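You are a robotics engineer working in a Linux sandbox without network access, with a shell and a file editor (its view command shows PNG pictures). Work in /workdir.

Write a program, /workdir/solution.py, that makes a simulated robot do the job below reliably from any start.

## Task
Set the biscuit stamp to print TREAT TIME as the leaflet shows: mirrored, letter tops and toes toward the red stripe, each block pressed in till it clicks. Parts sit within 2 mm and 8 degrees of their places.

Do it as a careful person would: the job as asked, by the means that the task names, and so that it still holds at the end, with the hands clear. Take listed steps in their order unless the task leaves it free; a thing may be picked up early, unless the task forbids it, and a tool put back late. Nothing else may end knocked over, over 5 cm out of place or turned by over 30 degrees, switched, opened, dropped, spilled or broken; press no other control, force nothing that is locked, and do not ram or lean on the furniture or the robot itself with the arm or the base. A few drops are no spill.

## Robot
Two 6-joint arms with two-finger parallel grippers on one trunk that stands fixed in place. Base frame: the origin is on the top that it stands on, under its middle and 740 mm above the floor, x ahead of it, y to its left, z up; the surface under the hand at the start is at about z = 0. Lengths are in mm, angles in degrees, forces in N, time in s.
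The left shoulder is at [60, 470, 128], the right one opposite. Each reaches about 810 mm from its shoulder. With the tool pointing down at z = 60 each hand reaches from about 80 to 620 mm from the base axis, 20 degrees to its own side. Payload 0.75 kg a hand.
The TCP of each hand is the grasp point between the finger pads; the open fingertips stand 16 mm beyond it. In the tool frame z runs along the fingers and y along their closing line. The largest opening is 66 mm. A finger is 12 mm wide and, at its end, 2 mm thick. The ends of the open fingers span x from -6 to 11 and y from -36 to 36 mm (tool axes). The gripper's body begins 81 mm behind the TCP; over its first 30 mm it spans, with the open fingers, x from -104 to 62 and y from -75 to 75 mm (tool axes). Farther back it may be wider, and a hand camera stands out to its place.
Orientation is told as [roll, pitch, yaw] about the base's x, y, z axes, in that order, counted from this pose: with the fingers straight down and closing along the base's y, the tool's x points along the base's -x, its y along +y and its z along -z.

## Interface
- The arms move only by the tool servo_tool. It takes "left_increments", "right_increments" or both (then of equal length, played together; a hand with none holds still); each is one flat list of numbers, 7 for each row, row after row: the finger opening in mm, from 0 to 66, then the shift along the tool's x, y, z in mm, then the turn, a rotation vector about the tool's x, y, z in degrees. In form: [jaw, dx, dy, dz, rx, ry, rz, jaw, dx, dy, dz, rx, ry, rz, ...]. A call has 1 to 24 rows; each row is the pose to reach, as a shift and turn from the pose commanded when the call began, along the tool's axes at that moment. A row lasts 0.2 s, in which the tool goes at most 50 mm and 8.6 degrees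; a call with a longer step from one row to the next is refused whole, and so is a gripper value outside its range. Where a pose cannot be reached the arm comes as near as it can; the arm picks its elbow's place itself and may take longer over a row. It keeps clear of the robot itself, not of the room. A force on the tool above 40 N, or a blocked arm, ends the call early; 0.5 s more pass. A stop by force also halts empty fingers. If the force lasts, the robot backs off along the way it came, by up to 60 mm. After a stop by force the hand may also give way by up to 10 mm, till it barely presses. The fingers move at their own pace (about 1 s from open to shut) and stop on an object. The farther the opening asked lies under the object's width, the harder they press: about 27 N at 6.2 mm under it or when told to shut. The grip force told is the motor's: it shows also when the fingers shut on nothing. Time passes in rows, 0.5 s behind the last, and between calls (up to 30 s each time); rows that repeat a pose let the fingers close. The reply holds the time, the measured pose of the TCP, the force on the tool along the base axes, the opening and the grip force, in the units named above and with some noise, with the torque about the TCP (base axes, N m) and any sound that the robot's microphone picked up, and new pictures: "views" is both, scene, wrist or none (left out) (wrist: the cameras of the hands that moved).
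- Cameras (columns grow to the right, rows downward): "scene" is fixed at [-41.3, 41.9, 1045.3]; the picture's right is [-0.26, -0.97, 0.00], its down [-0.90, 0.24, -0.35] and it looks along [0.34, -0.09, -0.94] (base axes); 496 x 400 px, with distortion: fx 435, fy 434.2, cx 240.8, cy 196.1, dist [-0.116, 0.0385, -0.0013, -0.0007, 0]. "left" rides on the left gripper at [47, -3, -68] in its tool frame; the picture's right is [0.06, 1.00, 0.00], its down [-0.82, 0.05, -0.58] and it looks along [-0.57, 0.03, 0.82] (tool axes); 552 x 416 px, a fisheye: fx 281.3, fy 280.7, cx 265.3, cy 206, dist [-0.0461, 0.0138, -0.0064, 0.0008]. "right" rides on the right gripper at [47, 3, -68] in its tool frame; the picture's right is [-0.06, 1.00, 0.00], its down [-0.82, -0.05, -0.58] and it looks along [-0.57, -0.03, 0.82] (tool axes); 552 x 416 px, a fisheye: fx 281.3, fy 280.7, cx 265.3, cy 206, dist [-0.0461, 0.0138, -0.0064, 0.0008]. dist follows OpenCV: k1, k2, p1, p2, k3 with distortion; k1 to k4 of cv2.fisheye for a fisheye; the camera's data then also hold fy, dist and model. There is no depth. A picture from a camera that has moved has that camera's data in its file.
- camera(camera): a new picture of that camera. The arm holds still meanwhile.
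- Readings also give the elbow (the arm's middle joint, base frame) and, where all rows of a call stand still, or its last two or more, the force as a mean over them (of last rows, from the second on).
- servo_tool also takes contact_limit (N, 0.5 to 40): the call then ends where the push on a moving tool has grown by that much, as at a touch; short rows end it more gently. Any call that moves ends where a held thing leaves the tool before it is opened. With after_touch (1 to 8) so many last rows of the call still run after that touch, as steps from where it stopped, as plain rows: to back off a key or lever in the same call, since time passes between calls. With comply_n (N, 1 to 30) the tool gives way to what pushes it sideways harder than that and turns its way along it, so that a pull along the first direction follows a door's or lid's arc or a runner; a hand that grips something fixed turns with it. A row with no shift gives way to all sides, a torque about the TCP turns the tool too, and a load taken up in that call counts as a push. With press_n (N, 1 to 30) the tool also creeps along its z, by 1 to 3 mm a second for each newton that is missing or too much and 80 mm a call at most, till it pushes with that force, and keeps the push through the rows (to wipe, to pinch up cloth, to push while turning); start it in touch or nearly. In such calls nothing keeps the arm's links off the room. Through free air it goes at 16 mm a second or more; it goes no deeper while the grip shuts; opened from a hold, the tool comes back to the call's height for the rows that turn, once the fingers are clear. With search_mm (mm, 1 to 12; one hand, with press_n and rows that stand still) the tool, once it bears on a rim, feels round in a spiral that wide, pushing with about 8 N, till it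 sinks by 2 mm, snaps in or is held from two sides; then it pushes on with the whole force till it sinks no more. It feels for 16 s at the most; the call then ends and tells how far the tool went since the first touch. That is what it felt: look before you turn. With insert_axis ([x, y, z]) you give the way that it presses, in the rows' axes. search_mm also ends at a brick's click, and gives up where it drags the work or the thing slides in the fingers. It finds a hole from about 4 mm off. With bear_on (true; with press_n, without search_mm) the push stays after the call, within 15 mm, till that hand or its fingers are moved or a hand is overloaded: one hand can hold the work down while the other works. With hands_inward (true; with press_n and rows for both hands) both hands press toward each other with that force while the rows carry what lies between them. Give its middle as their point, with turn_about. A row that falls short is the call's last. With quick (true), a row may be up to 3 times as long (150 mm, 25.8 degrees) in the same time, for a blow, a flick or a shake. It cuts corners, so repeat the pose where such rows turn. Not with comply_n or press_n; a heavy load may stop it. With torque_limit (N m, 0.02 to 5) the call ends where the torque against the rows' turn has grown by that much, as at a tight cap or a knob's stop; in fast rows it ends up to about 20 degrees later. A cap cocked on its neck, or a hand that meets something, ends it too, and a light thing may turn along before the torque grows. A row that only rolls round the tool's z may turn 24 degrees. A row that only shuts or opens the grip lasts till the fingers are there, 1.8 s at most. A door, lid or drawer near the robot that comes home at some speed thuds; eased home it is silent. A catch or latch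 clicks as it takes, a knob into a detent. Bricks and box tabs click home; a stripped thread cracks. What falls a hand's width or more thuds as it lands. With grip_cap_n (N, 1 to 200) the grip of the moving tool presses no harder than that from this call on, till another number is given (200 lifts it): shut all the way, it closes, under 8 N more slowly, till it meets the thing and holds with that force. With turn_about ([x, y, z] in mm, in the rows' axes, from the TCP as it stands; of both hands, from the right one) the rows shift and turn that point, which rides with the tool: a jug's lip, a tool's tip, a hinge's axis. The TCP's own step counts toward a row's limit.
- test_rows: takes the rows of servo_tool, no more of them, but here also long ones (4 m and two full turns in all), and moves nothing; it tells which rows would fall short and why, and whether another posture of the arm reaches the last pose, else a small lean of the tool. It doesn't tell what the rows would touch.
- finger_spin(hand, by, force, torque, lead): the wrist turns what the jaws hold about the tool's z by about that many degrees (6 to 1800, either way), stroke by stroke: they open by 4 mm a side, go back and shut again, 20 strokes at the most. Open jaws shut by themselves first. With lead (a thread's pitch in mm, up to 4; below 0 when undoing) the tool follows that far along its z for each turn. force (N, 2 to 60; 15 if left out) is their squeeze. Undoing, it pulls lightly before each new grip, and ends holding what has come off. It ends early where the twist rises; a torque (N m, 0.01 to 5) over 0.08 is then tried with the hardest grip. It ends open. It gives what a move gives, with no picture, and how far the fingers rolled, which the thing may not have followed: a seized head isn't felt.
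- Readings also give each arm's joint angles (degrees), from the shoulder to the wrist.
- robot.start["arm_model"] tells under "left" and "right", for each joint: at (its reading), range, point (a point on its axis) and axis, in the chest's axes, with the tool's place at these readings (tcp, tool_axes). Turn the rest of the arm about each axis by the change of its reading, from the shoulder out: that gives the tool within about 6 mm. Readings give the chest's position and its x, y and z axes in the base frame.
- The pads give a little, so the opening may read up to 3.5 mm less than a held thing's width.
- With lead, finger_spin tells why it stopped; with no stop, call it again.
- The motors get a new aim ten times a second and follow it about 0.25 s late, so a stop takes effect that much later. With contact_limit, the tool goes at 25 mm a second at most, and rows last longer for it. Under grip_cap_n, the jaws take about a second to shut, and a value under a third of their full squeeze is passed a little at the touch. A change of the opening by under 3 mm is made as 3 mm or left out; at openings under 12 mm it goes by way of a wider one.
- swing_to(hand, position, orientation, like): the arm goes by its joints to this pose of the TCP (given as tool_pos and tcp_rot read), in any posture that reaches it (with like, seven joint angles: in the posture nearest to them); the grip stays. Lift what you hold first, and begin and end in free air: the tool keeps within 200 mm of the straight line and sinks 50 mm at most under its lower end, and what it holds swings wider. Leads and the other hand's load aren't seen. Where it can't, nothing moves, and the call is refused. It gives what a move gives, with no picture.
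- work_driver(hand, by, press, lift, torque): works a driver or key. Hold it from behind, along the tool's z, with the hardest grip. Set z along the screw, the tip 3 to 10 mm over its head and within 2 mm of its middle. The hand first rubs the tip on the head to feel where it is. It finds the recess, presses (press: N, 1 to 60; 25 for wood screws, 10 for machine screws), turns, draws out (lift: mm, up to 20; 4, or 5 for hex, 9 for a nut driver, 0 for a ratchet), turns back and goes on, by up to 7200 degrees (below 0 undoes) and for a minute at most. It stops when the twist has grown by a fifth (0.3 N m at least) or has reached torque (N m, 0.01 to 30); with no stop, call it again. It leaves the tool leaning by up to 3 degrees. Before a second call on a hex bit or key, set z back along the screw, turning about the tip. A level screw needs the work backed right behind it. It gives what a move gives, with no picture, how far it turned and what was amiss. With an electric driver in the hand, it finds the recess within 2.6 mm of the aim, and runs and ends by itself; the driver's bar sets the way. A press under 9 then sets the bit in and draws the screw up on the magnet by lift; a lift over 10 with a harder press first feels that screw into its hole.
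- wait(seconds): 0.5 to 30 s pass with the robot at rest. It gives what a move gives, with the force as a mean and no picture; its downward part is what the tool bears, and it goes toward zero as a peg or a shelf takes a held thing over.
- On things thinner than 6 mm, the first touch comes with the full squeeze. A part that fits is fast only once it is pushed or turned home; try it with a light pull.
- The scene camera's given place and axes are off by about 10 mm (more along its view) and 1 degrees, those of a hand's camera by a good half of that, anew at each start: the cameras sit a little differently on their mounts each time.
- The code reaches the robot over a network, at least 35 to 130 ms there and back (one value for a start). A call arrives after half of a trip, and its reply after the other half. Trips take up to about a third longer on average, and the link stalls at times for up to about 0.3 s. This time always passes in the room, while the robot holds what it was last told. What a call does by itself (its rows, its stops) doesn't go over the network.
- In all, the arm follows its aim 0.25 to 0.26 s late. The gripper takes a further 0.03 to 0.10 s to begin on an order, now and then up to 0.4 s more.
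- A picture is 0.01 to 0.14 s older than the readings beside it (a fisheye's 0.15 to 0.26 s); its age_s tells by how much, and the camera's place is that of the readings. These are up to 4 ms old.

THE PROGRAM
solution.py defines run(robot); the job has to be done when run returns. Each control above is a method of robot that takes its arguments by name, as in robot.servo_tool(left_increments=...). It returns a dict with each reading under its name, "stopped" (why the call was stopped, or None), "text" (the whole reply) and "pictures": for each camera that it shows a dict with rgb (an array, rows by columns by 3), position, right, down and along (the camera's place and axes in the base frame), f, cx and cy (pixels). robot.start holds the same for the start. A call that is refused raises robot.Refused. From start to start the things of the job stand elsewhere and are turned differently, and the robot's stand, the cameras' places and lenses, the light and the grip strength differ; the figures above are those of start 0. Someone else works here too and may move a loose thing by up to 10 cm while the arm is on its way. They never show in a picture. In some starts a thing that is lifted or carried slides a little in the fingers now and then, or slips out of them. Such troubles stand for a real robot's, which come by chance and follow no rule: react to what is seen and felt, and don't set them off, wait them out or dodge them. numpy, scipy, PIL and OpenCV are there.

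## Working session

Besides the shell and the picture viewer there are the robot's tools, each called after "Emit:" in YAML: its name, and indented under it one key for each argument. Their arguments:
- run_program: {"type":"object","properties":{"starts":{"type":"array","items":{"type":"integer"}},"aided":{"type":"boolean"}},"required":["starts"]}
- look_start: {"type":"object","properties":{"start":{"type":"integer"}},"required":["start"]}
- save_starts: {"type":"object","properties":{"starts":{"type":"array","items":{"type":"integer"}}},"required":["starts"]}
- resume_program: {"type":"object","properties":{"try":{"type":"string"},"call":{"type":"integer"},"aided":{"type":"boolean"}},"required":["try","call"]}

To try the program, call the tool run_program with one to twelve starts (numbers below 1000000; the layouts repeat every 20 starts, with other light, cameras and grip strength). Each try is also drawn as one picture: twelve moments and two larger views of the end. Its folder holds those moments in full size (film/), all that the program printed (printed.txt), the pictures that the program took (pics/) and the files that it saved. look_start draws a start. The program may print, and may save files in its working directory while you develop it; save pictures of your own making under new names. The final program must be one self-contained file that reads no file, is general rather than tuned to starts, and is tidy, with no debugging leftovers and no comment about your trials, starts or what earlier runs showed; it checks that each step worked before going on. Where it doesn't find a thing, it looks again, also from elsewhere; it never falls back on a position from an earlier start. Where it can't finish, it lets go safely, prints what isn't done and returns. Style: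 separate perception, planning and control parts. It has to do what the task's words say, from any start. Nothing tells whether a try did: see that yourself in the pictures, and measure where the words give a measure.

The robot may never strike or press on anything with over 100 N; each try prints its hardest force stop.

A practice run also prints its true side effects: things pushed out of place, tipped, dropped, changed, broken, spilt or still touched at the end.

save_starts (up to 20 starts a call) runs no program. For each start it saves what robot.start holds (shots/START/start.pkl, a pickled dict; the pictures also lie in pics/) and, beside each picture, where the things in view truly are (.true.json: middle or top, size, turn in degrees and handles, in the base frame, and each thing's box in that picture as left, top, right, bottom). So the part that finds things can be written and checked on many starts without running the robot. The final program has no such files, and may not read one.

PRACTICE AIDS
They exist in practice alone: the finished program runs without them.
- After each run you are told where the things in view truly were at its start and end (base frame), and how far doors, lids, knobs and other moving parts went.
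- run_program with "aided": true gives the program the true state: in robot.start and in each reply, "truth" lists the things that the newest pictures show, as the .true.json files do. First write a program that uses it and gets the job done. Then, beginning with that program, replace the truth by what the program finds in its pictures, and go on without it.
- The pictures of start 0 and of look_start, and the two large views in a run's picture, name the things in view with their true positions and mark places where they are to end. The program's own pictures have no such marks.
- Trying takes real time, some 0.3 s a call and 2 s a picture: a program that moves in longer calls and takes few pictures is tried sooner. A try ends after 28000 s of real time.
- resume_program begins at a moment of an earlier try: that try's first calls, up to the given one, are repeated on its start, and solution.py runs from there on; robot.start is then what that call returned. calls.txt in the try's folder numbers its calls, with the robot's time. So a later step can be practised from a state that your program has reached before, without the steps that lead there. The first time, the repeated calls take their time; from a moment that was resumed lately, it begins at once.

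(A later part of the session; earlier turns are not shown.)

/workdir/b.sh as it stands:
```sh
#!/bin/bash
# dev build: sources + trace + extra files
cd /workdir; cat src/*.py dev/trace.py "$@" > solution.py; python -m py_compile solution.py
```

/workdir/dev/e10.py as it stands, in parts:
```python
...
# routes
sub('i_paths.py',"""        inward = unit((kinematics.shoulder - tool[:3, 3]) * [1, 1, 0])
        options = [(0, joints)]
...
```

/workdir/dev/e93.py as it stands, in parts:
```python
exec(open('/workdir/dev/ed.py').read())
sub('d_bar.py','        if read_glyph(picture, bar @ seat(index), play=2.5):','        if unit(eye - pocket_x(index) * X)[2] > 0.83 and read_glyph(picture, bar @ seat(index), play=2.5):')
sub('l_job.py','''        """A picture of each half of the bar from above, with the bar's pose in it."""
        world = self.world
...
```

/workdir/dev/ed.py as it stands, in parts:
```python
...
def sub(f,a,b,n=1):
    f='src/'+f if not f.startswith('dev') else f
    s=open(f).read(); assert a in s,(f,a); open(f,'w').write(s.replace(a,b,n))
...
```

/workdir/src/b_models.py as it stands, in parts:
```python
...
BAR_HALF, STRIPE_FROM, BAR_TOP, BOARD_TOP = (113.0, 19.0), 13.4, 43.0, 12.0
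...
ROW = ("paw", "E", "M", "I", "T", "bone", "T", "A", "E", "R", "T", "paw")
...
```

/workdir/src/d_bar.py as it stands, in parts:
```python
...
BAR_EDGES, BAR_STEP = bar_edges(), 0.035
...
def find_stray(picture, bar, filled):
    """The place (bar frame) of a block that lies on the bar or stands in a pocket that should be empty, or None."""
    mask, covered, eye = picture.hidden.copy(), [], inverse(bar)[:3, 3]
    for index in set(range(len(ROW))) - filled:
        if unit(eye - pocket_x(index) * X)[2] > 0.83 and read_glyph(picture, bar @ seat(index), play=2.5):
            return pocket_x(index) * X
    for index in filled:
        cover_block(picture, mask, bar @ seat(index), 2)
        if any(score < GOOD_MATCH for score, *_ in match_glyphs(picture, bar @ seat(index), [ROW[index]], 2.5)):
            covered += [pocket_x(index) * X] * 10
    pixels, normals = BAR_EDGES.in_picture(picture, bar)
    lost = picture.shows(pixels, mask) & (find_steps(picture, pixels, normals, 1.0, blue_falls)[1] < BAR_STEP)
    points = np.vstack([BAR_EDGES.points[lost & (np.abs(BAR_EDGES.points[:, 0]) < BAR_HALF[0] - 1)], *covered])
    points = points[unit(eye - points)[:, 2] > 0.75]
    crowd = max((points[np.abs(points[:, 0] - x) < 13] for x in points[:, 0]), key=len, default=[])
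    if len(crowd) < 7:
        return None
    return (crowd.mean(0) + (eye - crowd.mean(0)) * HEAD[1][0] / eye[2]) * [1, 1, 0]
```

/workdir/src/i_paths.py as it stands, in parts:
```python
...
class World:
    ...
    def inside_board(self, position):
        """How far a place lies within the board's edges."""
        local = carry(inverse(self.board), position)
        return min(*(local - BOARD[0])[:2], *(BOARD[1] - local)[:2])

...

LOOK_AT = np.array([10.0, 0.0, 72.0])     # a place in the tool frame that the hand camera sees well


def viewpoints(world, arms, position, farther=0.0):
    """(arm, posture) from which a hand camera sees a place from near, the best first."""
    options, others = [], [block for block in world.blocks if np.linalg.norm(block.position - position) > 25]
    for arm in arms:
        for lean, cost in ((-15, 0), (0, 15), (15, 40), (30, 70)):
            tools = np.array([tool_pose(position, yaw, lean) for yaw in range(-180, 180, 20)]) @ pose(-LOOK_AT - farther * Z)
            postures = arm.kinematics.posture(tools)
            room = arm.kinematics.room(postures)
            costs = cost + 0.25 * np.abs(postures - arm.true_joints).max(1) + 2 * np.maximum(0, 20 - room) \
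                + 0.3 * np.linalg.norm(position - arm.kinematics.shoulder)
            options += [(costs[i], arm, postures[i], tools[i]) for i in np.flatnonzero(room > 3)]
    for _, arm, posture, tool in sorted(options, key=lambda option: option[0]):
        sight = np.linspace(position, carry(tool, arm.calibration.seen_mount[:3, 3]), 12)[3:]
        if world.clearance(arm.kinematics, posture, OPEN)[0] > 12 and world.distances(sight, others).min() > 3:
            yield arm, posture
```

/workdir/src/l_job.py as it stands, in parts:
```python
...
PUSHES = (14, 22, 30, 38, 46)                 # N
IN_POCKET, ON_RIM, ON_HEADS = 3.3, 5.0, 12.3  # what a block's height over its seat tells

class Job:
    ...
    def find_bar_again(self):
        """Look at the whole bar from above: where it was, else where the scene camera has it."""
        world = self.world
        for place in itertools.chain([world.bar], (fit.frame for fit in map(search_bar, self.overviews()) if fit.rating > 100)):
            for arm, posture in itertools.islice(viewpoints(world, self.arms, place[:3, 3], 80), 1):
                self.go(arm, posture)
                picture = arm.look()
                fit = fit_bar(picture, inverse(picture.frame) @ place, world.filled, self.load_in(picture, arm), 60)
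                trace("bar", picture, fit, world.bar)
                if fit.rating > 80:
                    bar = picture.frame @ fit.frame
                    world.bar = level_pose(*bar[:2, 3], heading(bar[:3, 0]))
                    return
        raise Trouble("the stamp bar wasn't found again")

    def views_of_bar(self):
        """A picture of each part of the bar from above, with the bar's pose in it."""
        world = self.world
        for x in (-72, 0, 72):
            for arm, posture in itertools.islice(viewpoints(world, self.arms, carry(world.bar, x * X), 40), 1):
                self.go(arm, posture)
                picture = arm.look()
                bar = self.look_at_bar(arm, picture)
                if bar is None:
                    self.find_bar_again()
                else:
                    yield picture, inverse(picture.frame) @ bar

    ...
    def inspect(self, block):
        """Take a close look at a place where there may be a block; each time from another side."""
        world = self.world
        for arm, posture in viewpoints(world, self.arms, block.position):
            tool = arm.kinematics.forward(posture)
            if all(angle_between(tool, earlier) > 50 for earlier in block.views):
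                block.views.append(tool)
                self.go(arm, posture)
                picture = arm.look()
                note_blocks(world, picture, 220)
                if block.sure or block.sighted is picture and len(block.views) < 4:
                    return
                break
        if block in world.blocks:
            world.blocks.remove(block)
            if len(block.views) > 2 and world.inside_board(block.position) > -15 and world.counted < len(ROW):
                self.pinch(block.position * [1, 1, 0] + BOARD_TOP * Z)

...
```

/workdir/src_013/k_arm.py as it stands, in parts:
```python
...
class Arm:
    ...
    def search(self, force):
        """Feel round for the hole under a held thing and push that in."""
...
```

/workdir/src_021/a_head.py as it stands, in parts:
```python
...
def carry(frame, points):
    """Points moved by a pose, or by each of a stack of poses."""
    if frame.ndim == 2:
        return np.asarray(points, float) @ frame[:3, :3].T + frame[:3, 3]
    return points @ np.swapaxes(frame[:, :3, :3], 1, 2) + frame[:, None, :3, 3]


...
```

View /workdir/v/a.png

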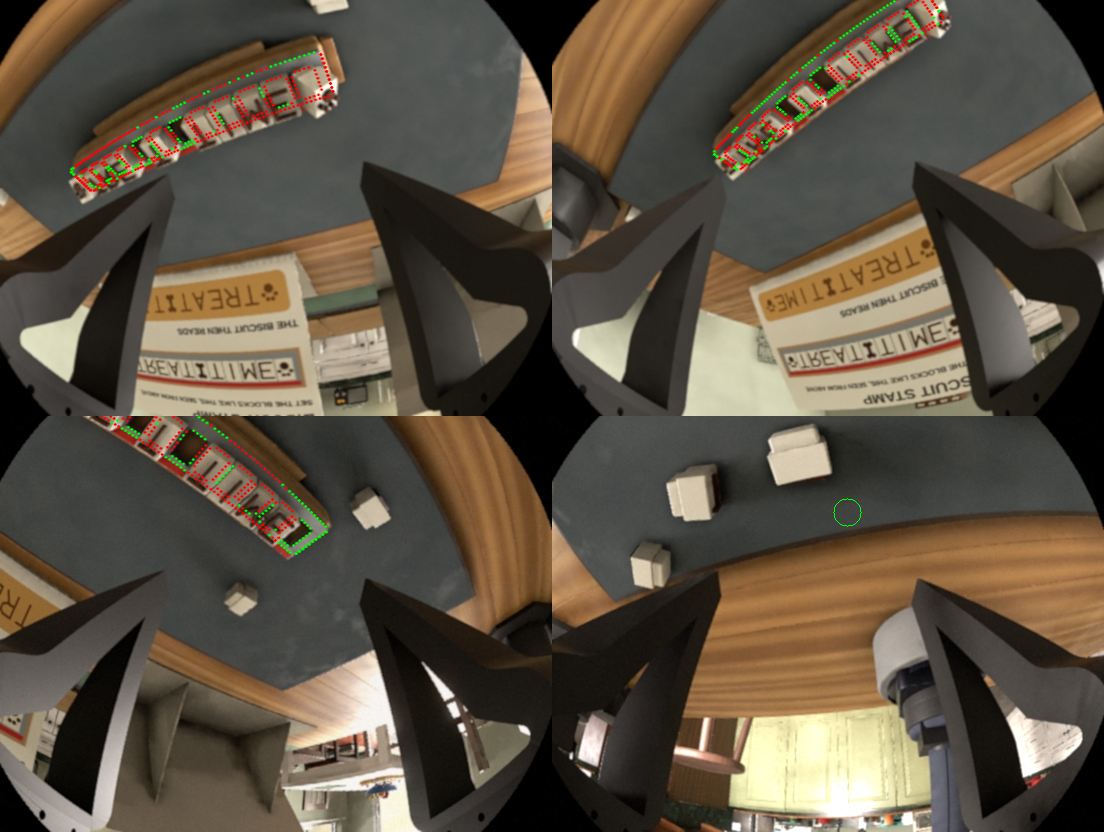

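```bash
cd /workdir && cat > dev/e94.py <<'EOF'
exec(open('/workdir/dev/ed.py').read())
sub('i_paths.py','''LOOK_AT = np.array([10.0, 0.0, 72.0])     # a place in the tool frame that the hand camera sees well


def viewpoints(world, arms, position, farther=0.0):''','''LOOK_AT = np.array([10.0, 0.0, 72.0])     # a place in the tool frame that the hand camera sees well
ASLANT, FROM_ABOVE = -15, 15              # leans of the hand for two kinds of view


def viewpoints(world, arms, position, farther=0.0, wanted=ASLANT):''')
sub('i_paths.py','for lean, cost in ((-15, 0), (0, 15), (15, 40), (30, 70)):','for lean in (-15, 0, 15, 30):')
sub('i_paths.py','costs = cost + 0.25 *','costs = abs(lean - wanted) * (1 if wanted == ASLANT else 3) * 1.4 + 0.25 *')
sub('i_paths.py','''costs = abs(lean - wanted) * (1 if wanted == ASLANT else 3) * 1.4 + 0.25 * np.abs(postures - arm.true_joints).max(1) + 2 * np.maximum(0, 20 - room) \\
                + 0.3''','''costs = 1.5 * abs(lean - wanted) + 0.25 * np.abs(postures - arm.true_joints).max(1) \\
                + 2 * np.maximum(0, 20 - room) + 0.3''')
sub('l_job.py','place[:3, 3], 80), 1)','place[:3, 3], 80, FROM_ABOVE), 1)')
sub('l_job.py','carry(world.bar, x * X), 40), 1)','carry(world.bar, x * X), 40, FROM_ABOVE), 1)')
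sub('d_bar.py','lost & (np.abs(BAR_EDGES.points[:, 0]) < BAR_HALF[0] - 1)','lost & (np.abs(BAR_EDGES.points[:, :2]) < np.array(BAR_HALF) - 1).all(1)')
sub('l_job.py','''            if len(block.views) > 2 and world.inside_board(block.position) > -15 and world.counted < len(ROW):''','''            missing = self.searches > 1 and world.counted < len(ROW)
            if missing and len(block.views) > 2 and world.inside_board(block.position) > -15:''')
EOF
python dev/e94.py; sed -n '/^LOOK_AT/,/yield arm/p' src/i_paths.py; awk '$1>=1500 && $1<=1566' runs/027_start3/out.txt | cut -c1-150 | grep -av "identify\|glyph"; awk '$1>=868 && $1<=900' runs/027_start3/out.txt | cut -c1-150 | grep -av "identify\|glyph"
```

```text
LOOK_AT = np.array([10.0, 0.0, 72.0])     # a place in the tool frame that the hand camera sees well
ASLANT, FROM_ABOVE = -15, 15              # leans of the hand for two kinds of view


def viewpoints(world, arms, position, farther=0.0, wanted=ASLANT):
    """(arm, posture) from which a hand camera sees a place from near, the best first."""
    options, others = [], [block for block in world.blocks if np.linalg.norm(block.position - position) > 25]
    for arm in arms:
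        for lean in (-15, 0, 15, 30):
            tools = np.array([tool_pose(position, yaw, lean) for yaw in range(-180, 180, 20)]) @ pose(-LOOK_AT - farther * Z)
            postures = arm.kinematics.posture(tools)
            room = arm.kinematics.room(postures)
            costs = 1.5 * abs(lean - wanted) + 0.25 * np.abs(postures - arm.true_joints).max(1) \
                + 2 * np.maximum(0, 20 - room) + 0.3 * np.linalg.norm(position - arm.kinematics.shoulder)
            options += [(costs[i], arm, postures[i], tools[i]) for i in np.flatnonzero(room > 3)]
    for _, arm, posture, tool in sorted(options, key=lambda option: option[0]):
        sight = np.linspace(position, carry(tool, arm.calibration.seen_mount[:3, 3]), 12)[3:]
        if world.clearance(arm.kinematics, posture, OPEN)[0] > 12 and world.distances(sight, others).min() > 3:
            yield arm, posture
1507 -- 11 set 1 sure 2 unsure  cpu 81
1510 -- 11 set 1 sure 1 unsure  cpu 81
1517 -- 11 set 1 sure 0 unsure  cpu 82
1517 PLAN left upright bone [206.74   4.34  27.5 ] width 24.0 lean 0 yaw -90 att 0 cramped 0
1522   refit [206.84   4.09  28.08] moved [ 0.11 -0.25  0.57] 0.88 rating 1.23 1.0
1524   at [ 0.33  0.1  -0.25] 0.31 F [ 0.3 -0.5  2.9] op 39.9 0.1
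1526   at [-0.05  0.84 -0.39] 0.23 F [-1.1  4.6 -0.3] op 23.0 30.8
1527 -- 11 set 0 sure 0 unsure held cpu 82
1528   held [ 2.38  0.36 13.64] moved [-0.25  0.36  1.03] [ 0.38  0.25 -0.18] rating 1.9 0.97
1530   mark [ 0.03 -0.47]
1530   bar [ 0.8   0.66  0.38  0.35 -0.04  0.07] 0.78 38 marks (7, 0) rating 111
1538   at [-0.15  0.38 -0.72] 0.42 F [ 2.6 -5.5 -2. ] op 23.0 31.2
1539   dip [ 0.06 -0.08 13.6 ] F [ 0.6 -0.7  3.4] clicked False
1540   at [-0.15 -0.01  0.97] 0.13 F [ 2.6 -7.1 -1.8] op 23.0 30.7
1542   dip [-0.73  0.3  15.11] F [-4.   7.4  4.5] clicked False
1543   at [ 0.32 -0.19 -0.62] 0.21 F [  4.8 -11.5  -0.4] op 23.0 31.5
1544   dip [ 0.65  0.11 12.93] F [-1.1  1.4  3. ] clicked False
1549   at [-0.43  0.09 -0.08] 0.31 F [ 2.8 -5.5 -2.2] op 23.0 31.3
1551   dip [-1.2   0.01 15.04] F [-4.3  8.9  3.2] clicked False
1552   at [ 0.26 -0.34  0.56] 0.14 F [  4.5 -10.8  -2.5] op 23.0 31.0
1553   dip [ 0.83  0.74 15.14] F [ 0.2 -0.5  8.3] clicked False
1554   at [ 0.18 -0.21  1.01] 0.36 F [  5.5 -12.4   0.3] op 23.0 30.9
1556   dip [ 2.02  0.42 15.18] F [-2.1  8.   4.6] clicked False
1561   at [-0.15 -0.21  2.89] 0.31 F [-3.2  8.7  5.2] op 23.0 30.6
1562   dip [-3.04  0.39 21.39] F [-7.1 13.5 18.3] clicked False
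1562 TROUBLE the block didn't go into its pocket
1562 -- 11 set 0 sure 0 unsure held cpu 82
1566   mark [-0.02  0.31]
1566   held [ 2.12  0.32 14.06] moved [-0.26 -0.05  0.41] [-0.12  0.14  0.22] rating 1.41 0.98
1566  SETDOWN upright [202.28 -41.69  26.5 ] lean 0 yaw -100 onward True cost 38.46
868   refit [ 201.97 -119.53   26.82] moved [-1.24  2.04  0.32] 0.89 rating 1.23 0.99
872   at [-0.13  0.16  0.46] 0.25 F [1.  1.1 2.2] op 39.7 0.1
873   at [0.32 0.26 0.21] 0.11 F [0.1 0.7 0.4] op 23.0 30.8
874 -- 8 set 3 sure 0 unsure held cpu 58
875   held [ 3.64  0.31 13.31] moved [0.08 0.31 0.09] [0.15 0.32 0.18] rating 1.63 0.8
878   mark [-0.02 -0.14]
878   bar [0.   0.17 0.64 0.22 0.15 0.12] 0.81 43 marks (4, 0) rating 81
882   dip [-3.37 -0.05 22.12] F [1.1 0.4 1.4] clicked False
882 TROUBLE the block didn't go into its pocket
882 -- 8 set 3 sure 0 unsure held cpu 58
886   mark [-0.19 -0.14]
886   held [ 3.7   0.26 13.25] moved [ 0.06 -0.05 -0.06] [-0.19 -0.08  0.23] rating 1.53 0.87
886  SETDOWN upright [202.06  58.31  26.5 ] lean 0 yaw -260 onward True cost 42.21
888   mark [0.02 0.15]
888   held [ 3.77  0.33 13.02] moved [ 0.07  0.07 -0.24] [ 0.31 -0.02 -0.04] rating 1.69 0.84
892   at [1.09 1.26 1.65] 0.36 F [1.4 5.8 1. ] op 23.0 31.2
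894 -- 8 set 4 sure 0 unsure  cpu 58
```

```bash
cd /workdir && python - <<'EOF'
import re,glob,numpy as np
H=[];seq=[]
for f in sorted(glob.glob('runs/02[0-7]_*/out.txt')):
    cur=[]
    for l in open(f,errors='ignore'):
        m=re.search(r'dip \[(.*?)\] F \[(.*?)\]',l)
        if m: v=[float(x) for x in m[1].split()]; F=[float(x) for x in m[2].split()]; cur.append((v[2],F[2],v[0])); H.append((v[2],F[2]))
        elif 'SEAT' in l or 'TROUBLE' in l:
            if cur: seq.append((f[5:17],cur,'TROUBLE' in l))
            cur=[]
H=np.array(H); print(len(seq),'insertions',sum(s[2] for s in seq),'troubled')
for a in np.arange(4,24,1.):
    k=(H[:,0]>=a)&(H[:,0]<a+1); 
    if k.sum(): print(a,k.sum(),np.round(np.percentile(H[k,1],[10,50,90]),1))
print(np.bincount([len(s[1]) for s in seq]))
for n,c,t in seq:
    if t and n[:3] in('020','021','027') or any(12.3<h<14.3 for h,_,_ in c): print(n,' '.join(f'{h:.1f}({x:+.1f},{F:.0f})' for h,F,x in c),'T' if t else '')
EOF
```

```text
349 insertions 15 troubled
4.0 7 [ 2.8  6.9 10.2]
5.0 57 [ 5.1  8.8 10.7]
6.0 60 [ 0.   7.3 10.9]
7.0 48 [-0.2  1.2  3.1]
8.0 50 [-0.2  1.5  2.8]
9.0 51 [0.7 1.4 2.5]
10.0 30 [0.5 1.6 3.1]
11.0 8 [1.1 2.  2.9]
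12.0 8 [-0.4  1.   2.6]
13.0 4 [1.2 1.9 3.1]
14.0 8 [ 4.1  8.3 10.7]
15.0 9 [ 4.2  5.  10.3]
16.0 2 [10.2 10.4 10.7]
21.0 2 [ 3.7 10.2 16.7]
22.0 1 [1.4 1.4 1.4]
[  0 116 181  32  11   2   2   2   1   2]
020_start13/ 14.2(-1.4,0) 6.6(-0.7,-2) 3.7(-0.1,3) 
020_start19/ 12.9(-0.5,-0) 8.4(-0.6,2) 1.4(-0.3,2) 
021_start62/ 4.7(-0.2,11) T
021_start62/ 5.9(-0.2,9) 5.9(+0.4,11) 5.6(-0.1,11) 5.9(-0.1,10) 5.6(-0.6,9) 5.7(-0.1,9) 5.5(+1.3,10) 4.8(-2.3,6) T
021_start62/ 5.6(-0.4,9) 5.7(+0.0,10) 5.5(+0.1,11) 5.7(+0.0,10) 5.5(+0.6,11) 4.8(-1.4,7) T
021_start62/ 5.7(-0.3,9) 5.6(+0.8,8) 5.5(-0.4,10) 5.6(+0.1,9) 5.4(-0.5,10) 5.6(-0.4,8) 5.6(+0.4,12) 5.5(-0.0,8) 5.5(+0.3,10) T
021_start62/ 9.8(+0.5,2) 5.5(-0.2,8) 5.2(-0.6,9) 5.1(-0.4,8) 5.4(+0.1,8) 6.2(+0.9,12) 5.2(-0.3,8) 5.5(+0.0,9) 5.3(-0.2,10) T
021_start63/ 14.2(-1.2,6) 14.9(+0.2,6) 5.7(-1.0,-1) 3.5(+0.2,-1) 
021_start63/ 14.5(-1.0,11) 12.4(+0.0,2) 10.8(+0.6,2) 1.0(+0.8,0) 
021_start70/ 13.9(+0.9,1) 12.4(+0.3,2) 13.8(+0.5,2) 10.4(-0.5,-1) 2.1(-0.8,-1) 
027_start3/o 22.1(-3.4,1) T
027_start3/o 13.6(+0.1,3) 15.1(-0.7,4) 12.9(+0.7,3) 15.0(-1.2,3) 15.1(+0.8,8) 15.2(+2.0,5) 21.4(-3.0,18) T
027_start3/o 15.4(-1.2,6) 12.9(-0.2,1) 13.5(+0.1,2) 15.5(+1.6,5) 10.8(+0.3,1) 1.4(+0.2,3) 
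027_start9/o 13.0(+0.2,1) 15.1(-0.7,4) 12.9(+0.1,-0) 7.7(+1.0,-0) 6.0(+1.4,6) 6.1(-0.0,5) 6.7(-1.0,10) T
```

```bash
cd /workdir && sed -i 's/IN_POCKET, ON_RIM, ON_HEADS = 3.3, 5.0, 12.3/IN_POCKET, ON_RIM, ON_HEADS = 3.3, 5.0, 14.0/' src/l_job.py && ./b.sh && rm -rf src_028 && cp -r src src_028
```

```text
(no output)
```

Emit:
run_program:
  starts: [200,202,205,208,211,213,215,216,217,218]

```text
start 200: the program ran to its end; ended at 1149 s after 729 calls; force stops 0; side effects: none; picture: runs/028_start200/film.png
truly, at the start (base frame, mm): type block middle [446.0, -52.0, 21.0], turned -149.0 degrees; type block middle [403.0, 10.0, 21.0], turned 113.0 degrees; type block middle [394.0, -268.0, 21.0], turned 1.0 degrees; type block middle [367.0, 103.0, 21.0], turned 33.0 degrees; type block middle [180.0, 254.0, 21.0], turned 111.0 degrees; type block middle [200.0, -301.0, 21.0], turned -86.0 degrees; type block middle [201.0, -91.0, 21.0], turned -170.0 degrees; type block middle [150.0, -158.0, 12.0], turned -176.0 degrees; type block middle [330.0, -329.0, 21.0], turned -27.0 degrees; type block middle [418.0, 92.0, 21.0], turned 159.0 degrees; type block middle [434.0, -153.0, 21.0], turned 45.0 degrees; type block middle [344.0, -29.0, 21.0], turned 177.0 degrees; stamp bar middle [283.0, -20.0, 28.0], turned -90.0 degrees; stamp parts board middle [335.0, -20.0, 10.0], turned -90.0 degrees; stamp leaflet middle [625.0, -243.0, 133.0], turned -88.0 degrees; carton leaflet middle [681.0, 310.0, 133.0], turned 90.0 degrees
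truly, at the end (base frame, mm): type block middle [282.0, 78.0, 49.0], turned -90.0 degrees; type block middle [282.0, 60.0, 49.0], turned -90.0 degrees; type block middle [282.0, 42.0, 49.0], turned -90.0 degrees; type block middle [282.0, 24.0, 49.0], turned 90.0 degrees; type block middle [282.0, -30.0, 49.0], turned -90.0 degrees; type block middle [282.0, -12.0, 49.0], turned -90.0 degrees; type block middle [282.0, -102.0, 49.0], turned -90.0 degrees; type block middle [282.0, -48.0, 49.0], turned -90.0 degrees; type block middle [282.0, -66.0, 49.0], turned -90.0 degrees; type block middle [282.0, -84.0, 49.0], turned -90.0 degrees; type block middle [282.0, 6.0, 49.0], turned -90.0 degrees; type block middle [282.0, -120.0, 49.0], turned -90.0 degrees
The stamp is set.

start 202: the program ran to its end; ended at 984 s after 611 calls; force stops 0; side effects: none; picture: runs/028_start202/film.png
truly, at the start (base frame, mm): type block middle [401.0, -26.0, 21.0], turned 106.0 degrees; type block middle [259.0, 229.0, 21.0], turned -92.0 degrees; type block middle [230.0, -282.0, 21.0], turned -41.0 degrees; type block middle [338.0, 75.0, 21.0], turned -164.0 degrees; type block middle [164.0, 174.0, 21.0], turned 138.0 degrees; type block middle [84.0, -111.0, 9.0], turned -23.0 degrees; type block middle [140.0, -4.0, 21.0], turned -86.0 degrees; type block middle [182.0, -127.0, 21.0], turned 111.0 degrees; type block middle [358.0, -227.0, 21.0], turned 100.0 degrees; type block middle [298.0, 52.0, 21.0], turned 175.0 degrees; type block middle [321.0, -62.0, 21.0], turned 40.0 degrees; type block middle [399.0, 205.0, 21.0], turned 90.0 degrees; stamp bar middle [233.0, 30.0, 28.0], turned -90.0 degrees; stamp parts board middle [285.0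, 30.0, 10.0], turned -90.0 degrees; stamp leaflet middle [611.0, -86.0, 133.0], turned -96.0 degrees; carton leaflet middle [631.0, 360.0, 133.0], turned 90.0 degrees
truly, at the end (base frame, mm): type block middle [232.0, -68.0, 49.0], turned -90.0 degrees; type block middle [232.0, 112.0, 49.0], turned -90.0 degrees; type block middle [232.0, 94.0, 49.0], turned -90.0 degrees; type block middle [232.0, 76.0, 49.0], turned -90.0 degrees; type block middle [232.0, 22.0, 49.0], turned -90.0 degrees; type block middle [232.0, 40.0, 49.0], turned -90.0 degrees; type block middle [232.0, -50.0, 49.0], turned -90.0 degrees; type block middle [232.0, 4.0, 49.0], turned -90.0 degrees; type block middle [232.0, -14.0, 49.0], turned -90.0 degrees; type block middle [232.0, -32.0, 49.0], turned -90.0 degrees; type block middle [232.0, 58.0, 49.0], turned -90.0 degrees; type block middle [232.0, 130.0, 49.0], turned -91.0 degrees
The stamp is set.

start 205: the program ran to its end; ended at 1063 s after 654 calls; force stops 0; side effects: none; picture: runs/028_start205/film.png
truly, at the start (base frame, mm): type block middle [293.0, -99.0, 21.0], turned 51.0 degrees; type block middle [380.0, 173.0, 21.0], turned 43.0 degrees; type block middle [382.0, -227.0, 21.0], turned 68.0 degrees; type block middle [369.0, -39.0, 21.0], turned -51.0 degrees; type block middle [150.0, 51.0, 21.0], turned -151.0 degrees; type block middle [134.0, -85.0, 21.0], turned 84.0 degrees; type block middle [178.0, -27.0, 21.0], turned 89.0 degrees; type block middle [154.0, -256.0, 21.0], turned 6.0 degrees; type block middle [252.0, -228.0, 21.0], turned 134.0 degrees; type block middle [338.0, -79.0, 21.0], turned 109.0 degrees; type block middle [406.0, 29.0, 21.0], turned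 -166.0 degrees; type block middle [327.0, 14.0, 21.0], turned 163.0 degrees; stamp parts board middle [285.0, 30.0, 10.0], turned -90.0 degrees; stamp bar middle [233.0, 30.0, 28.0], turned -90.0 degrees; stamp leaflet middle [612.0, -92.0, 133.0], turned -91.0 degrees; carton leaflet middle [631.0, 360.0, 133.0], turned 90.0 degrees
truly, at the end (base frame, mm): type block middle [233.0, -69.0, 49.0], turned -89.0 degrees; type block middle [232.0, 111.0, 49.0], turned -90.0 degrees; type block middle [232.0, 93.0, 49.0], turned -89.0 degrees; type block middle [232.0, 75.0, 49.0], turned -89.0 degrees; type block middle [232.0, 57.0, 49.0], turned -89.0 degrees; type block middle [232.0, 39.0, 49.0], turned 90.0 degrees; type block middle [233.0, -51.0, 49.0], turned -90.0 degrees; type block middle [232.0, 3.0, 49.0], turned -90.0 degrees; type block middle [233.0, -15.0, 49.0], turned -90.0 degrees; type block middle [233.0, -33.0, 49.0], turned -89.0 degrees; type block middle [232.0, 21.0, 49.0], turned -90.0 degrees; type block middle [232.0, 129.0, 49.0], turned -90.0 degrees
The stamp is set.

start 208: the program ran to its end; ended at 1020 s after 630 calls; force stops 0; side effects: none; picture: runs/028_start208/film.png
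truly, at the start (base frame, mm): type block middle [308.0, -86.0, 21.0], turned 108.0 degrees; type block middle [295.0, 71.0, 21.0], turned -108.0 degrees; type block middle [238.0, -282.0, 21.0], turned -66.0 degrees; type block middle [235.0, 61.0, 21.0], turned -144.0 degrees; type block middle [81.0, 255.0, 21.0], turned 139.0 degrees; type block middle [80.0, -172.0, 21.0], turned -168.0 degrees; type block middle [102.0, 182.0, 21.0], turned -119.0 degrees; type block middle [112.0, 79.0, 21.0], turned -134.0 degrees; type block middle [335.0, -252.0, 21.0], turned -50.0 degrees; type block middle [264.0, 120.0, 21.0], turned 15.0 degrees; type block middle [315.0, -5.0, 21.0], turned -111.0 degrees; type block middle [212.0, 195.0, 21.0], turned -91.0 degrees; stamp leaflet middle [543.0, -103.0, 133.0], turned -95.0 degrees; stamp parts board middle [235.0, 30.0, 10.0], turned -90.0 degrees; stamp bar middle [183.0, 30.0, 28.0], turned -90.0 degrees; carton leaflet middle [581.0, 360.0, 133.0], turned 90.0 degrees
truly, at the end (base frame, mm): type block middle [182.0, -68.0, 49.0], turned -90.0 degrees; type block middle [182.0, -14.0, 49.0], turned -91.0 degrees; type block middle [182.0, 94.0, 49.0], turned -90.0 degrees; type block middle [182.0, 76.0, 49.0], turned -90.0 degrees; type block middle [182.0, -50.0, 49.0], turned -91.0 degrees; type block middle [182.0, 40.0, 49.0], turned 90.0 degrees; type block middle [182.0, 22.0, 49.0], turned -90.0 degrees; type block middle [182.0, 4.0, 49.0], turned -91.0 degrees; type block middle [182.0, 112.0, 49.0], turned -90.0 degrees; type block middle [182.0, -32.0, 49.0], turned -91.0 degrees; type block middle [182.0, 58.0, 49.0], turned -90.0 degrees; type block middle [182.0, 130.0, 49.0], turned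 -90.0 degrees; carton leaflet middle [581.0, 360.0, 133.0], turned 90.0 degrees
Trying again: the block didn't click into its pocket.
The stamp is set.

start 211: the program ran to its end; ended at 1014 s after 612 calls; force stops 0; side effects: none; picture: runs/028_start211/film.png
truly, at the start (base frame, mm): type block middle [366.0, -168.0, 21.0], turned 57.0 degrees; type block middle [367.0, -51.0, 21.0], turned 92.0 degrees; type block middle [246.0, -259.0, 21.0], turned 104.0 degrees; type block middle [400.0, 56.0, 21.0], turned -166.0 degrees; type block middle [103.0, 218.0, 12.0], turned -167.0 degrees; type block middle [149.0, -226.0, 21.0], turned 148.0 degrees; type block middle [162.0, 108.0, 21.0], turned 82.0 degrees; type block middle [140.0, -86.0, 21.0], turned 101.0 degrees; type block middle [364.0, -228.0, 21.0], turned -174.0 degrees; type block middle [261.0, -130.0, 21.0], turned 155.0 degrees; type block middle [381.0, -100.0, 21.0], turned -64.0 degrees; type block middle [383.0, 132.0, 21.0], turned -143.0 degrees; stamp bar middle [233.0, 30.0, 28.0], turned -90.0 degrees; stamp parts board middle [285.0, 30.0, 10.0], turned -90.0 degrees; stamp leaflet middle [605.0, -125.0, 133.0], turned -95.0 degrees; carton leaflet middle [631.0, 360.0, 133.0], turned 90.0 degrees
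truly, at the end (base frame, mm): type block middle [232.0, -68.0, 49.0], turned -90.0 degrees; type block middle [232.0, -14.0, 49.0], turned -90.0 degrees; type block middle [232.0, 94.0, 49.0], turned -90.0 degrees; type block middle [232.0, 76.0, 49.0], turned -90.0 degrees; type block middle [232.0, 22.0, 49.0], turned -90.0 degrees; type block middle [232.0, 40.0, 49.0], turned 90.0 degrees; type block middle [232.0, 58.0, 49.0], turned -90.0 degrees; type block middle [232.0, 4.0, 49.0], turned -90.0 degrees; type block middle [232.0, 112.0, 49.0], turned -90.0 degrees; type block middle [232.0, -32.0, 49.0], turned -89.0 degrees; type block middle [232.0, -50.0, 49.0], turned -90.0 degrees; type block middle [232.0, 130.0, 49.0], turned -90.0 degrees
The stamp is set.

start 213: the program ran to its end; ended at 1045 s after 654 calls; force stops 0; side effects: none; picture: runs/028_start213/film.png
truly, at the start (base frame, mm): type block middle [418.0, -154.0, 21.0], turned -168.0 degrees; type block middle [303.0, -187.0, 21.0], turned 146.0 degrees; type block middle [335.0, -369.0, 21.0], turned -170.0 degrees; type block middle [257.0, 90.0, 21.0], turned 30.0 degrees; type block middle [212.0, 161.0, 21.0], turned 8.0 degrees; type block middle [105.0, -172.0, 9.0], turned 105.0 degrees; type block middle [102.0, 173.0, 12.0], turned 153.0 degrees; type block middle [170.0, -56.0, 21.0], turned 40.0 degrees; type block middle [399.0, -316.0, 21.0], turned -56.0 degrees; type block middle [317.0, -71.0, 21.0], turned -1.0 degrees; type block middle [369.0, -111.0, 21.0], turned -180.0 degrees; type block middle [383.0, 99.0, 21.0], turned -130.0 degrees; stamp bar middle [233.0, -70.0, 28.0], turned -90.0 degrees; stamp parts board middle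 [285.0, -70.0, 10.0], turned -90.0 degrees; stamp leaflet middle [596.0, -257.0, 133.0], turned -83.0 degrees; carton leaflet middle [631.0, 260.0, 133.0], turned 90.0 degrees
truly, at the end (base frame, mm): type block middle [232.0, -170.0, 49.0], turned -90.0 degrees; type block middle [232.0, -116.0, 49.0], turned -91.0 degrees; type block middle [232.0, -8.0, 49.0], turned -90.0 degrees; type block middle [232.0, -26.0, 49.0], turned 90.0 degrees; type block middle [232.0, -44.0, 49.0], turned -90.0 degrees; type block middle [232.0, -62.0, 49.0], turned 90.0 degrees; type block middle [232.0, -152.0, 49.0], turned -91.0 degrees; type block middle [232.0, -98.0, 49.0], turned -90.0 degrees; type block middle [233.0, 10.0, 49.0], turned -90.0 degrees; type block middle [232.0, -134.0, 49.0], turned -90.0 degrees; type block middle [232.0, -80.0, 49.0], turned -91.0 degrees; type block middle [233.0, 28.0, 49.0], turned -91.0 degrees; stamp bar middle [232.0, -71.0, 28.0], turned -90.0 degrees; stamp leaflet middle [596.0, -257.0, 133.0], turned -83.0 degrees
truly, parts that move: brown carton front top flap turns from 90 (shut) to 0 (open) degrees: 0 at the start, 0 to 0 on the way, 0 at the end
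The stamp is set.

start 215: the program ran to its end; ended at 910 s after 601 calls; force stops 0; side effects: none; picture: runs/028_start215/film.png
truly, at the start (base frame, mm): type block middle [334.0, -217.0, 21.0], turned -46.0 degrees; type block middle [255.0, -4.0, 21.0], turned 105.0 degrees; type block middle [294.0, -325.0, 21.0], turned -32.0 degrees; type block middle [304.0, 8.0, 21.0], turned 42.0 degrees; type block middle [124.0, 86.0, 21.0], turned -3.0 degrees; type block middle [81.0, -148.0, 21.0], turned 88.0 degrees; type block middle [104.0, 170.0, 21.0], turned 123.0 degrees; type block middle [76.0, -291.0, 21.0], turned 140.0 degrees; type block middle [215.0, -273.0, 21.0], turned -71.0 degrees; type block middle [271.0, -183.0, 21.0], turned -58.0 degrees; type block middle [259.0, -58.0, 21.0], turned -41.0 degrees; type block middle [301.0, -98.0, 21.0], turned -78.0 degrees; stamp leaflet middle [551.0, -148.0, 133.0], turned -88.0 degrees; stamp parts board middle [235.0, -20.0, 10.0], turned -90.0 degrees; stamp bar middle [183.0, -20.0, 28.0], turned -90.0 degrees; carton leaflet middle [581.0, 310.0, 133.0], turned 90.0 degrees
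truly, at the end (base frame, mm): type block middle [182.0, -120.0, 49.0], turned -90.0 degrees; type block middle [182.0, -66.0, 49.0], turned -90.0 degrees; type block middle [182.0, 42.0, 49.0], turned -90.0 degrees; type block middle [182.0, 24.0, 49.0], turned -90.0 degrees; type block middle [182.0, 6.0, 49.0], turned -90.0 degrees; type block middle [182.0, -12.0, 49.0], turned 90.0 degrees; type block middle [182.0, -30.0, 49.0], turned -90.0 degrees; type block middle [182.0, -48.0, 49.0], turned -90.0 degrees; type block middle [182.0, 60.0, 49.0], turned -90.0 degrees; type block middle [182.0, -84.0, 49.0], turned -90.0 degrees; type block middle [182.0, -102.0, 49.0], turned -90.0 degrees; type block middle [182.0, 78.0, 49.0], turned -90.0 degrees; carton leaflet middle [581.0, 310.0, 133.0], turned 90.0 degrees
The stamp is set.

start 216: the program ran to its end; ended at 1104 s after 684 calls; force stops 0; side effects: none; picture: runs/028_start216/film.png
truly, at the start (base frame, mm): type block middle [400.0, -179.0, 21.0], turned 124.0 degrees; type block middle [334.0, -33.0, 21.0], turned -171.0 degrees; type block middle [355.0, -386.0, 21.0], turned -82.0 degrees; type block middle [307.0, 100.0, 21.0], turned 92.0 degrees; type block middle [158.0, 160.0, 21.0], turned -17.0 degrees; type block middle [186.0, -264.0, 21.0], turned 113.0 degrees; type block middle [182.0, -90.0, 21.0], turned 77.0 degrees; type block middle [174.0, 1.0, 21.0], turned -87.0 degrees; type block middle [408.0, -301.0, 21.0], turned -125.0 degrees; type block middle [391.0, 139.0, 21.0], turned -35.0 degrees; type block middle [321.0, -145.0, 21.0], turned -165.0 degrees; type block middle [390.0, 20.0, 21.0], turned 104.0 degrees; stamp leaflet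 middle [592.0, -229.0, 133.0], turned -96.0 degrees; stamp parts board middle [285.0, -70.0, 10.0], turned -90.0 degrees; stamp bar middle [233.0, -70.0, 28.0], turned -90.0 degrees; carton leaflet middle [631.0, 260.0, 133.0], turned 90.0 degrees
truly, at the end (base frame, mm): type block middle [232.0, -170.0, 49.0], turned -90.0 degrees; type block middle [233.0, 10.0, 49.0], turned -90.0 degrees; type block middle [232.0, -8.0, 49.0], turned -90.0 degrees; type block middle [232.0, -26.0, 49.0], turned 90.0 degrees; type block middle [232.0, -44.0, 49.0], turned -90.0 degrees; type block middle [232.0, -62.0, 49.0], turned 90.0 degrees; type block middle [232.0, -80.0, 49.0], turned -90.0 degrees; type block middle [232.0, -98.0, 49.0], turned -90.0 degrees; type block middle [232.0, -116.0, 49.0], turned -90.0 degrees; type block middle [232.0, -134.0, 49.0], turned -90.0 degrees; type block middle [232.0, -152.0, 49.0], turned -90.0 degrees; type block middle [233.0, 28.0, 49.0], turned -90.0 degrees; stamp bar middle [232.0, -71.0, 28.0], turned -90.0 degrees
The stamp is set.

start 217: the program ran to its end; ended at 918 s after 600 calls; force stops 0; side effects: none; picture: runs/028_start217/film.png
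truly, at the start (base frame, mm): type block middle [382.0, -174.0, 21.0], turned -14.0 degrees; type block middle [284.0, -51.0, 21.0], turned -139.0 degrees; type block middle [282.0, -225.0, 21.0], turned 94.0 degrees; type block middle [388.0, 72.0, 21.0], turned -103.0 degrees; type block middle [165.0, 147.0, 21.0], turned 145.0 degrees; type block middle [142.0, 17.0, 21.0], turned -127.0 degrees; type block middle [169.0, 269.0, 21.0], turned -96.0 degrees; type block middle [167.0, -36.0, 21.0], turned -114.0 degrees; type block middle [396.0, -220.0, 21.0], turned -27.0 degrees; type block middle [406.0, 199.0, 21.0], turned 49.0 degrees; type block middle [361.0, 120.0, 21.0], turned 134.0 degrees; type block middle [404.0, -1.0, 21.0], turned -88.0 degrees; stamp bar middle [233.0, 30.0, 28.0], turned -90.0 degrees; stamp parts board middle [285.0, 30.0, 10.0], turned -90.0 degrees; stamp leaflet middle [597.0, -89.0, 133.0], turned -84.0 degrees; carton leaflet middle [631.0, 360.0, 133.0], turned 90.0 degrees
truly, at the end (base frame, mm): type block middle [232.0, -68.0, 49.0], turned -91.0 degrees; type block middle [232.0, 112.0, 49.0], turned -90.0 degrees; type block middle [232.0, 94.0, 49.0], turned -91.0 degrees; type block middle [232.0, 76.0, 49.0], turned -90.0 degrees; type block middle [232.0, -50.0, 49.0], turned -90.0 degrees; type block middle [232.0, 40.0, 49.0], turned -90.0 degrees; type block middle [232.0, 58.0, 49.0], turned -90.0 degrees; type block middle [232.0, 4.0, 49.0], turned -91.0 degrees; type block middle [232.0, -14.0, 49.0], turned -91.0 degrees; type block middle [232.0, -32.0, 49.0], turned -90.0 degrees; type block middle [232.0, 22.0, 49.0], turned -90.0 degrees; type block middle [232.0, 130.0, 49.0], turned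 -90.0 degrees
The stamp is set.

start 218: the program ran to its end; ended at 1096 s after 710 calls; force stops 0; side effects: none; picture: runs/028_start218/film.png
truly, at the start (base frame, mm): type block middle [281.0, -160.0, 21.0], turned 53.0 degrees; type block middle [325.0, 85.0, 21.0], turned 118.0 degrees; type block middle [246.0, -308.0, 21.0], turned 22.0 degrees; type block middle [256.0, -35.0, 21.0], turned -44.0 degrees; type block middle [110.0, 47.0, 21.0], turned 150.0 degrees; type block middle [91.0, 10.0, 21.0], turned 88.0 degrees; type block middle [169.0, 172.0, 21.0], turned -81.0 degrees; type block middle [119.0, -101.0, 21.0], turned -74.0 degrees; type block middle [325.0, -273.0, 21.0], turned 115.0 degrees; type block middle [239.0, -124.0, 21.0], turned 78.0 degrees; type block middle [265.0, 56.0, 21.0], turned 71.0 degrees; type block middle [330.0, -12.0, 21.0], turned -18.0 degrees; stamp leaflet middle [543.0, -162.0, 133.0], turned -92.0 degrees; stamp parts board middle [235.0, -20.0, 10.0], turned -90.0 degrees; stamp bar middle [183.0, -20.0, 28.0], turned -90.0 degrees; carton leaflet middle [581.0, 310.0, 133.0], turned 90.0 degrees
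truly, at the end (base frame, mm): type block middle [183.0, -120.0, 49.0], turned -89.0 degrees; type block middle [182.0, 60.0, 49.0], turned -89.0 degrees; type block middle [182.0, 42.0, 49.0], turned -89.0 degrees; type block middle [182.0, 24.0, 49.0], turned 91.0 degrees; type block middle [183.0, -102.0, 49.0], turned -90.0 degrees; type block middle [182.0, -12.0, 49.0], turned 91.0 degrees; type block middle [183.0, -30.0, 49.0], turned -90.0 degrees; type block middle [183.0, -48.0, 49.0], turned -89.0 degrees; type block middle [183.0, -66.0, 49.0], turned -89.0 degrees; type block middle [183.0, -84.0, 49.0], turned -89.0 degrees; type block middle [182.0, 6.0, 49.0], turned -90.0 degrees; type block middle [182.0, 78.0, 49.0], turned -90.0 degrees; carton leaflet middle [581.0, 310.0, 133.0], turned 90.0 degrees; stamp leaflet middle [543.0, -162.0, 133.0], turned -92.0 degrees
The stamp is set.
```

```bash
cd /workdir; grep -a -B22 -A3 "TROUBLE" runs/028_start208/out.txt | cut -c1-150 | grep -av "identify\|glyph"; for r in runs/028_*; do echo -n "$(basename $r) plans $(grep -ac PLAN $r/out.txt) cramped $(grep -a PLAN $r/out.txt | grep -ac 'cramped [12]') maxatt $(grep -a PLAN $r/out.txt | sed 's/.*att \([0-9]*\).*/\1/' | sort -n | tail -1) dips $(grep -ac '  dip' $r/out.txt) maxpush $(grep -a pushed $r/out.txt | awk '{print $3}' | sort -n | tail -1) proof $(grep -a proof $r/out.txt | grep -av None | awk '{print $3}' | sort -u | wc -l) heard: "; grep -a "   !" $r/out.txt | cut -d' ' -f6- | sort | uniq -c | tr -s ' \n' ' '; echo; done
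```

```text
831   at [-0.38 -0.78  0.79] 0.37 F [-0.3 -1.1  6.4] op 22.9 33.6
833 -- 10 set 2 sure 0 unsure  cpu 62
833 PLAN left upright paw [183.77 232.11  26.5 ] width 24.0 lean 0 yaw -120 att 1 cramped 0
837   refit [183.13 229.72  27.2 ] moved [-0.64 -2.39  0.7 ] 0.86 rating 1.19 0.96
840   at [-0.42 -0.03 -0.75] 0.13 F [ 1.4 -1.2  2.9] op 39.8 0.0
841   at [-0.38  0.02 -0.76] 0.13 F [ 0.1  0.  -0.2] op 22.8 33.3
842 -- 10 set 1 sure 0 unsure held cpu 62
843   held [ 3.1   0.17 13.04] moved [-0.55  0.17  0.8 ] [0.08 0.76 0.34] rating 1.82 0.95
846   mark [-0.57 -2.23]
846   held [ 2.57  0.26 15.46] moved [-0.53  0.1   2.42] [-0.76  0.48  0.22] rating 1.29 0.82
846   bar [0.67 0.08 0.52 0.26 0.06 0.1 ] 1.0 70 marks (4, 0) rating 118
852   at [-0.27 -0.06 -0.17] 0.32 F [ 1.7 -1.   2.1] op 22.8 32.6
853   dip [ 1.76 -0.26  8.63] F [-0.4  1.6  1. ] clicked False
858   at [0.04 0.11 0.25] 0.44 F [-1.8 -0.6  1. ] op 22.8 33.0
860   dip [ 0.21 -0.14  4.38] F [-0.4  1.5  9.3] clicked False
861 pushed 14 [ 0.8 -4.7 20.1] [179.06 130.67  70.65] False
862 pushed 22 [ 1.2 -5.1 30.2] [178.79 130.37  70.44] False
864 pushed 30 [ 2.  -6.  35.3] [178.78 130.45  70.04] False
865 TROUBLE the block didn't click into its pocket
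865 -- 10 set 1 sure 0 unsure held cpu 63
869   mark [0.1  0.83]
869   held [ 2.67  0.4  14.97] moved [ 0.1   0.14 -0.49] [-0.2   0.57 -0.18] rating 1.44 0.9
028_start200 plans 36 cramped 0 maxatt 4 dips 23 maxpush 22 proof 12 heard:  12 None snap 
028_start202 plans 29 cramped 0 maxatt 2 dips 21 maxpush 22 proof 12 heard:  12 None snap 
028_start205 plans 32 cramped 0 maxatt 3 dips 20 maxpush 22 proof 12 heard:  12 None snap 
028_start208 plans 27 cramped 0 maxatt 2 dips 23 maxpush 30 proof 12 heard:  12 None snap 
028_start211 plans 29 cramped 0 maxatt 2 dips 22 maxpush 22 proof 12 heard:  12 None snap 
028_start213 plans 33 cramped 0 maxatt 3 dips 26 maxpush 22 proof 12 heard:  12 None snap 
028_start215 plans 28 cramped 0 maxatt 2 dips 24 maxpush 22 proof 12 heard:  12 None snap 
028_start216 plans 33 cramped 0 maxatt 2 dips 23 maxpush 22 proof 12 heard:  12 None snap 
028_start217 plans 30 cramped 0 maxatt 2 dips 22 maxpush 22 proof 12 heard:  12 None snap 
028_start218 plans 33 cramped 0 maxatt 2 dips 29 maxpush 22 proof 12 heard:  12 None snap 
```

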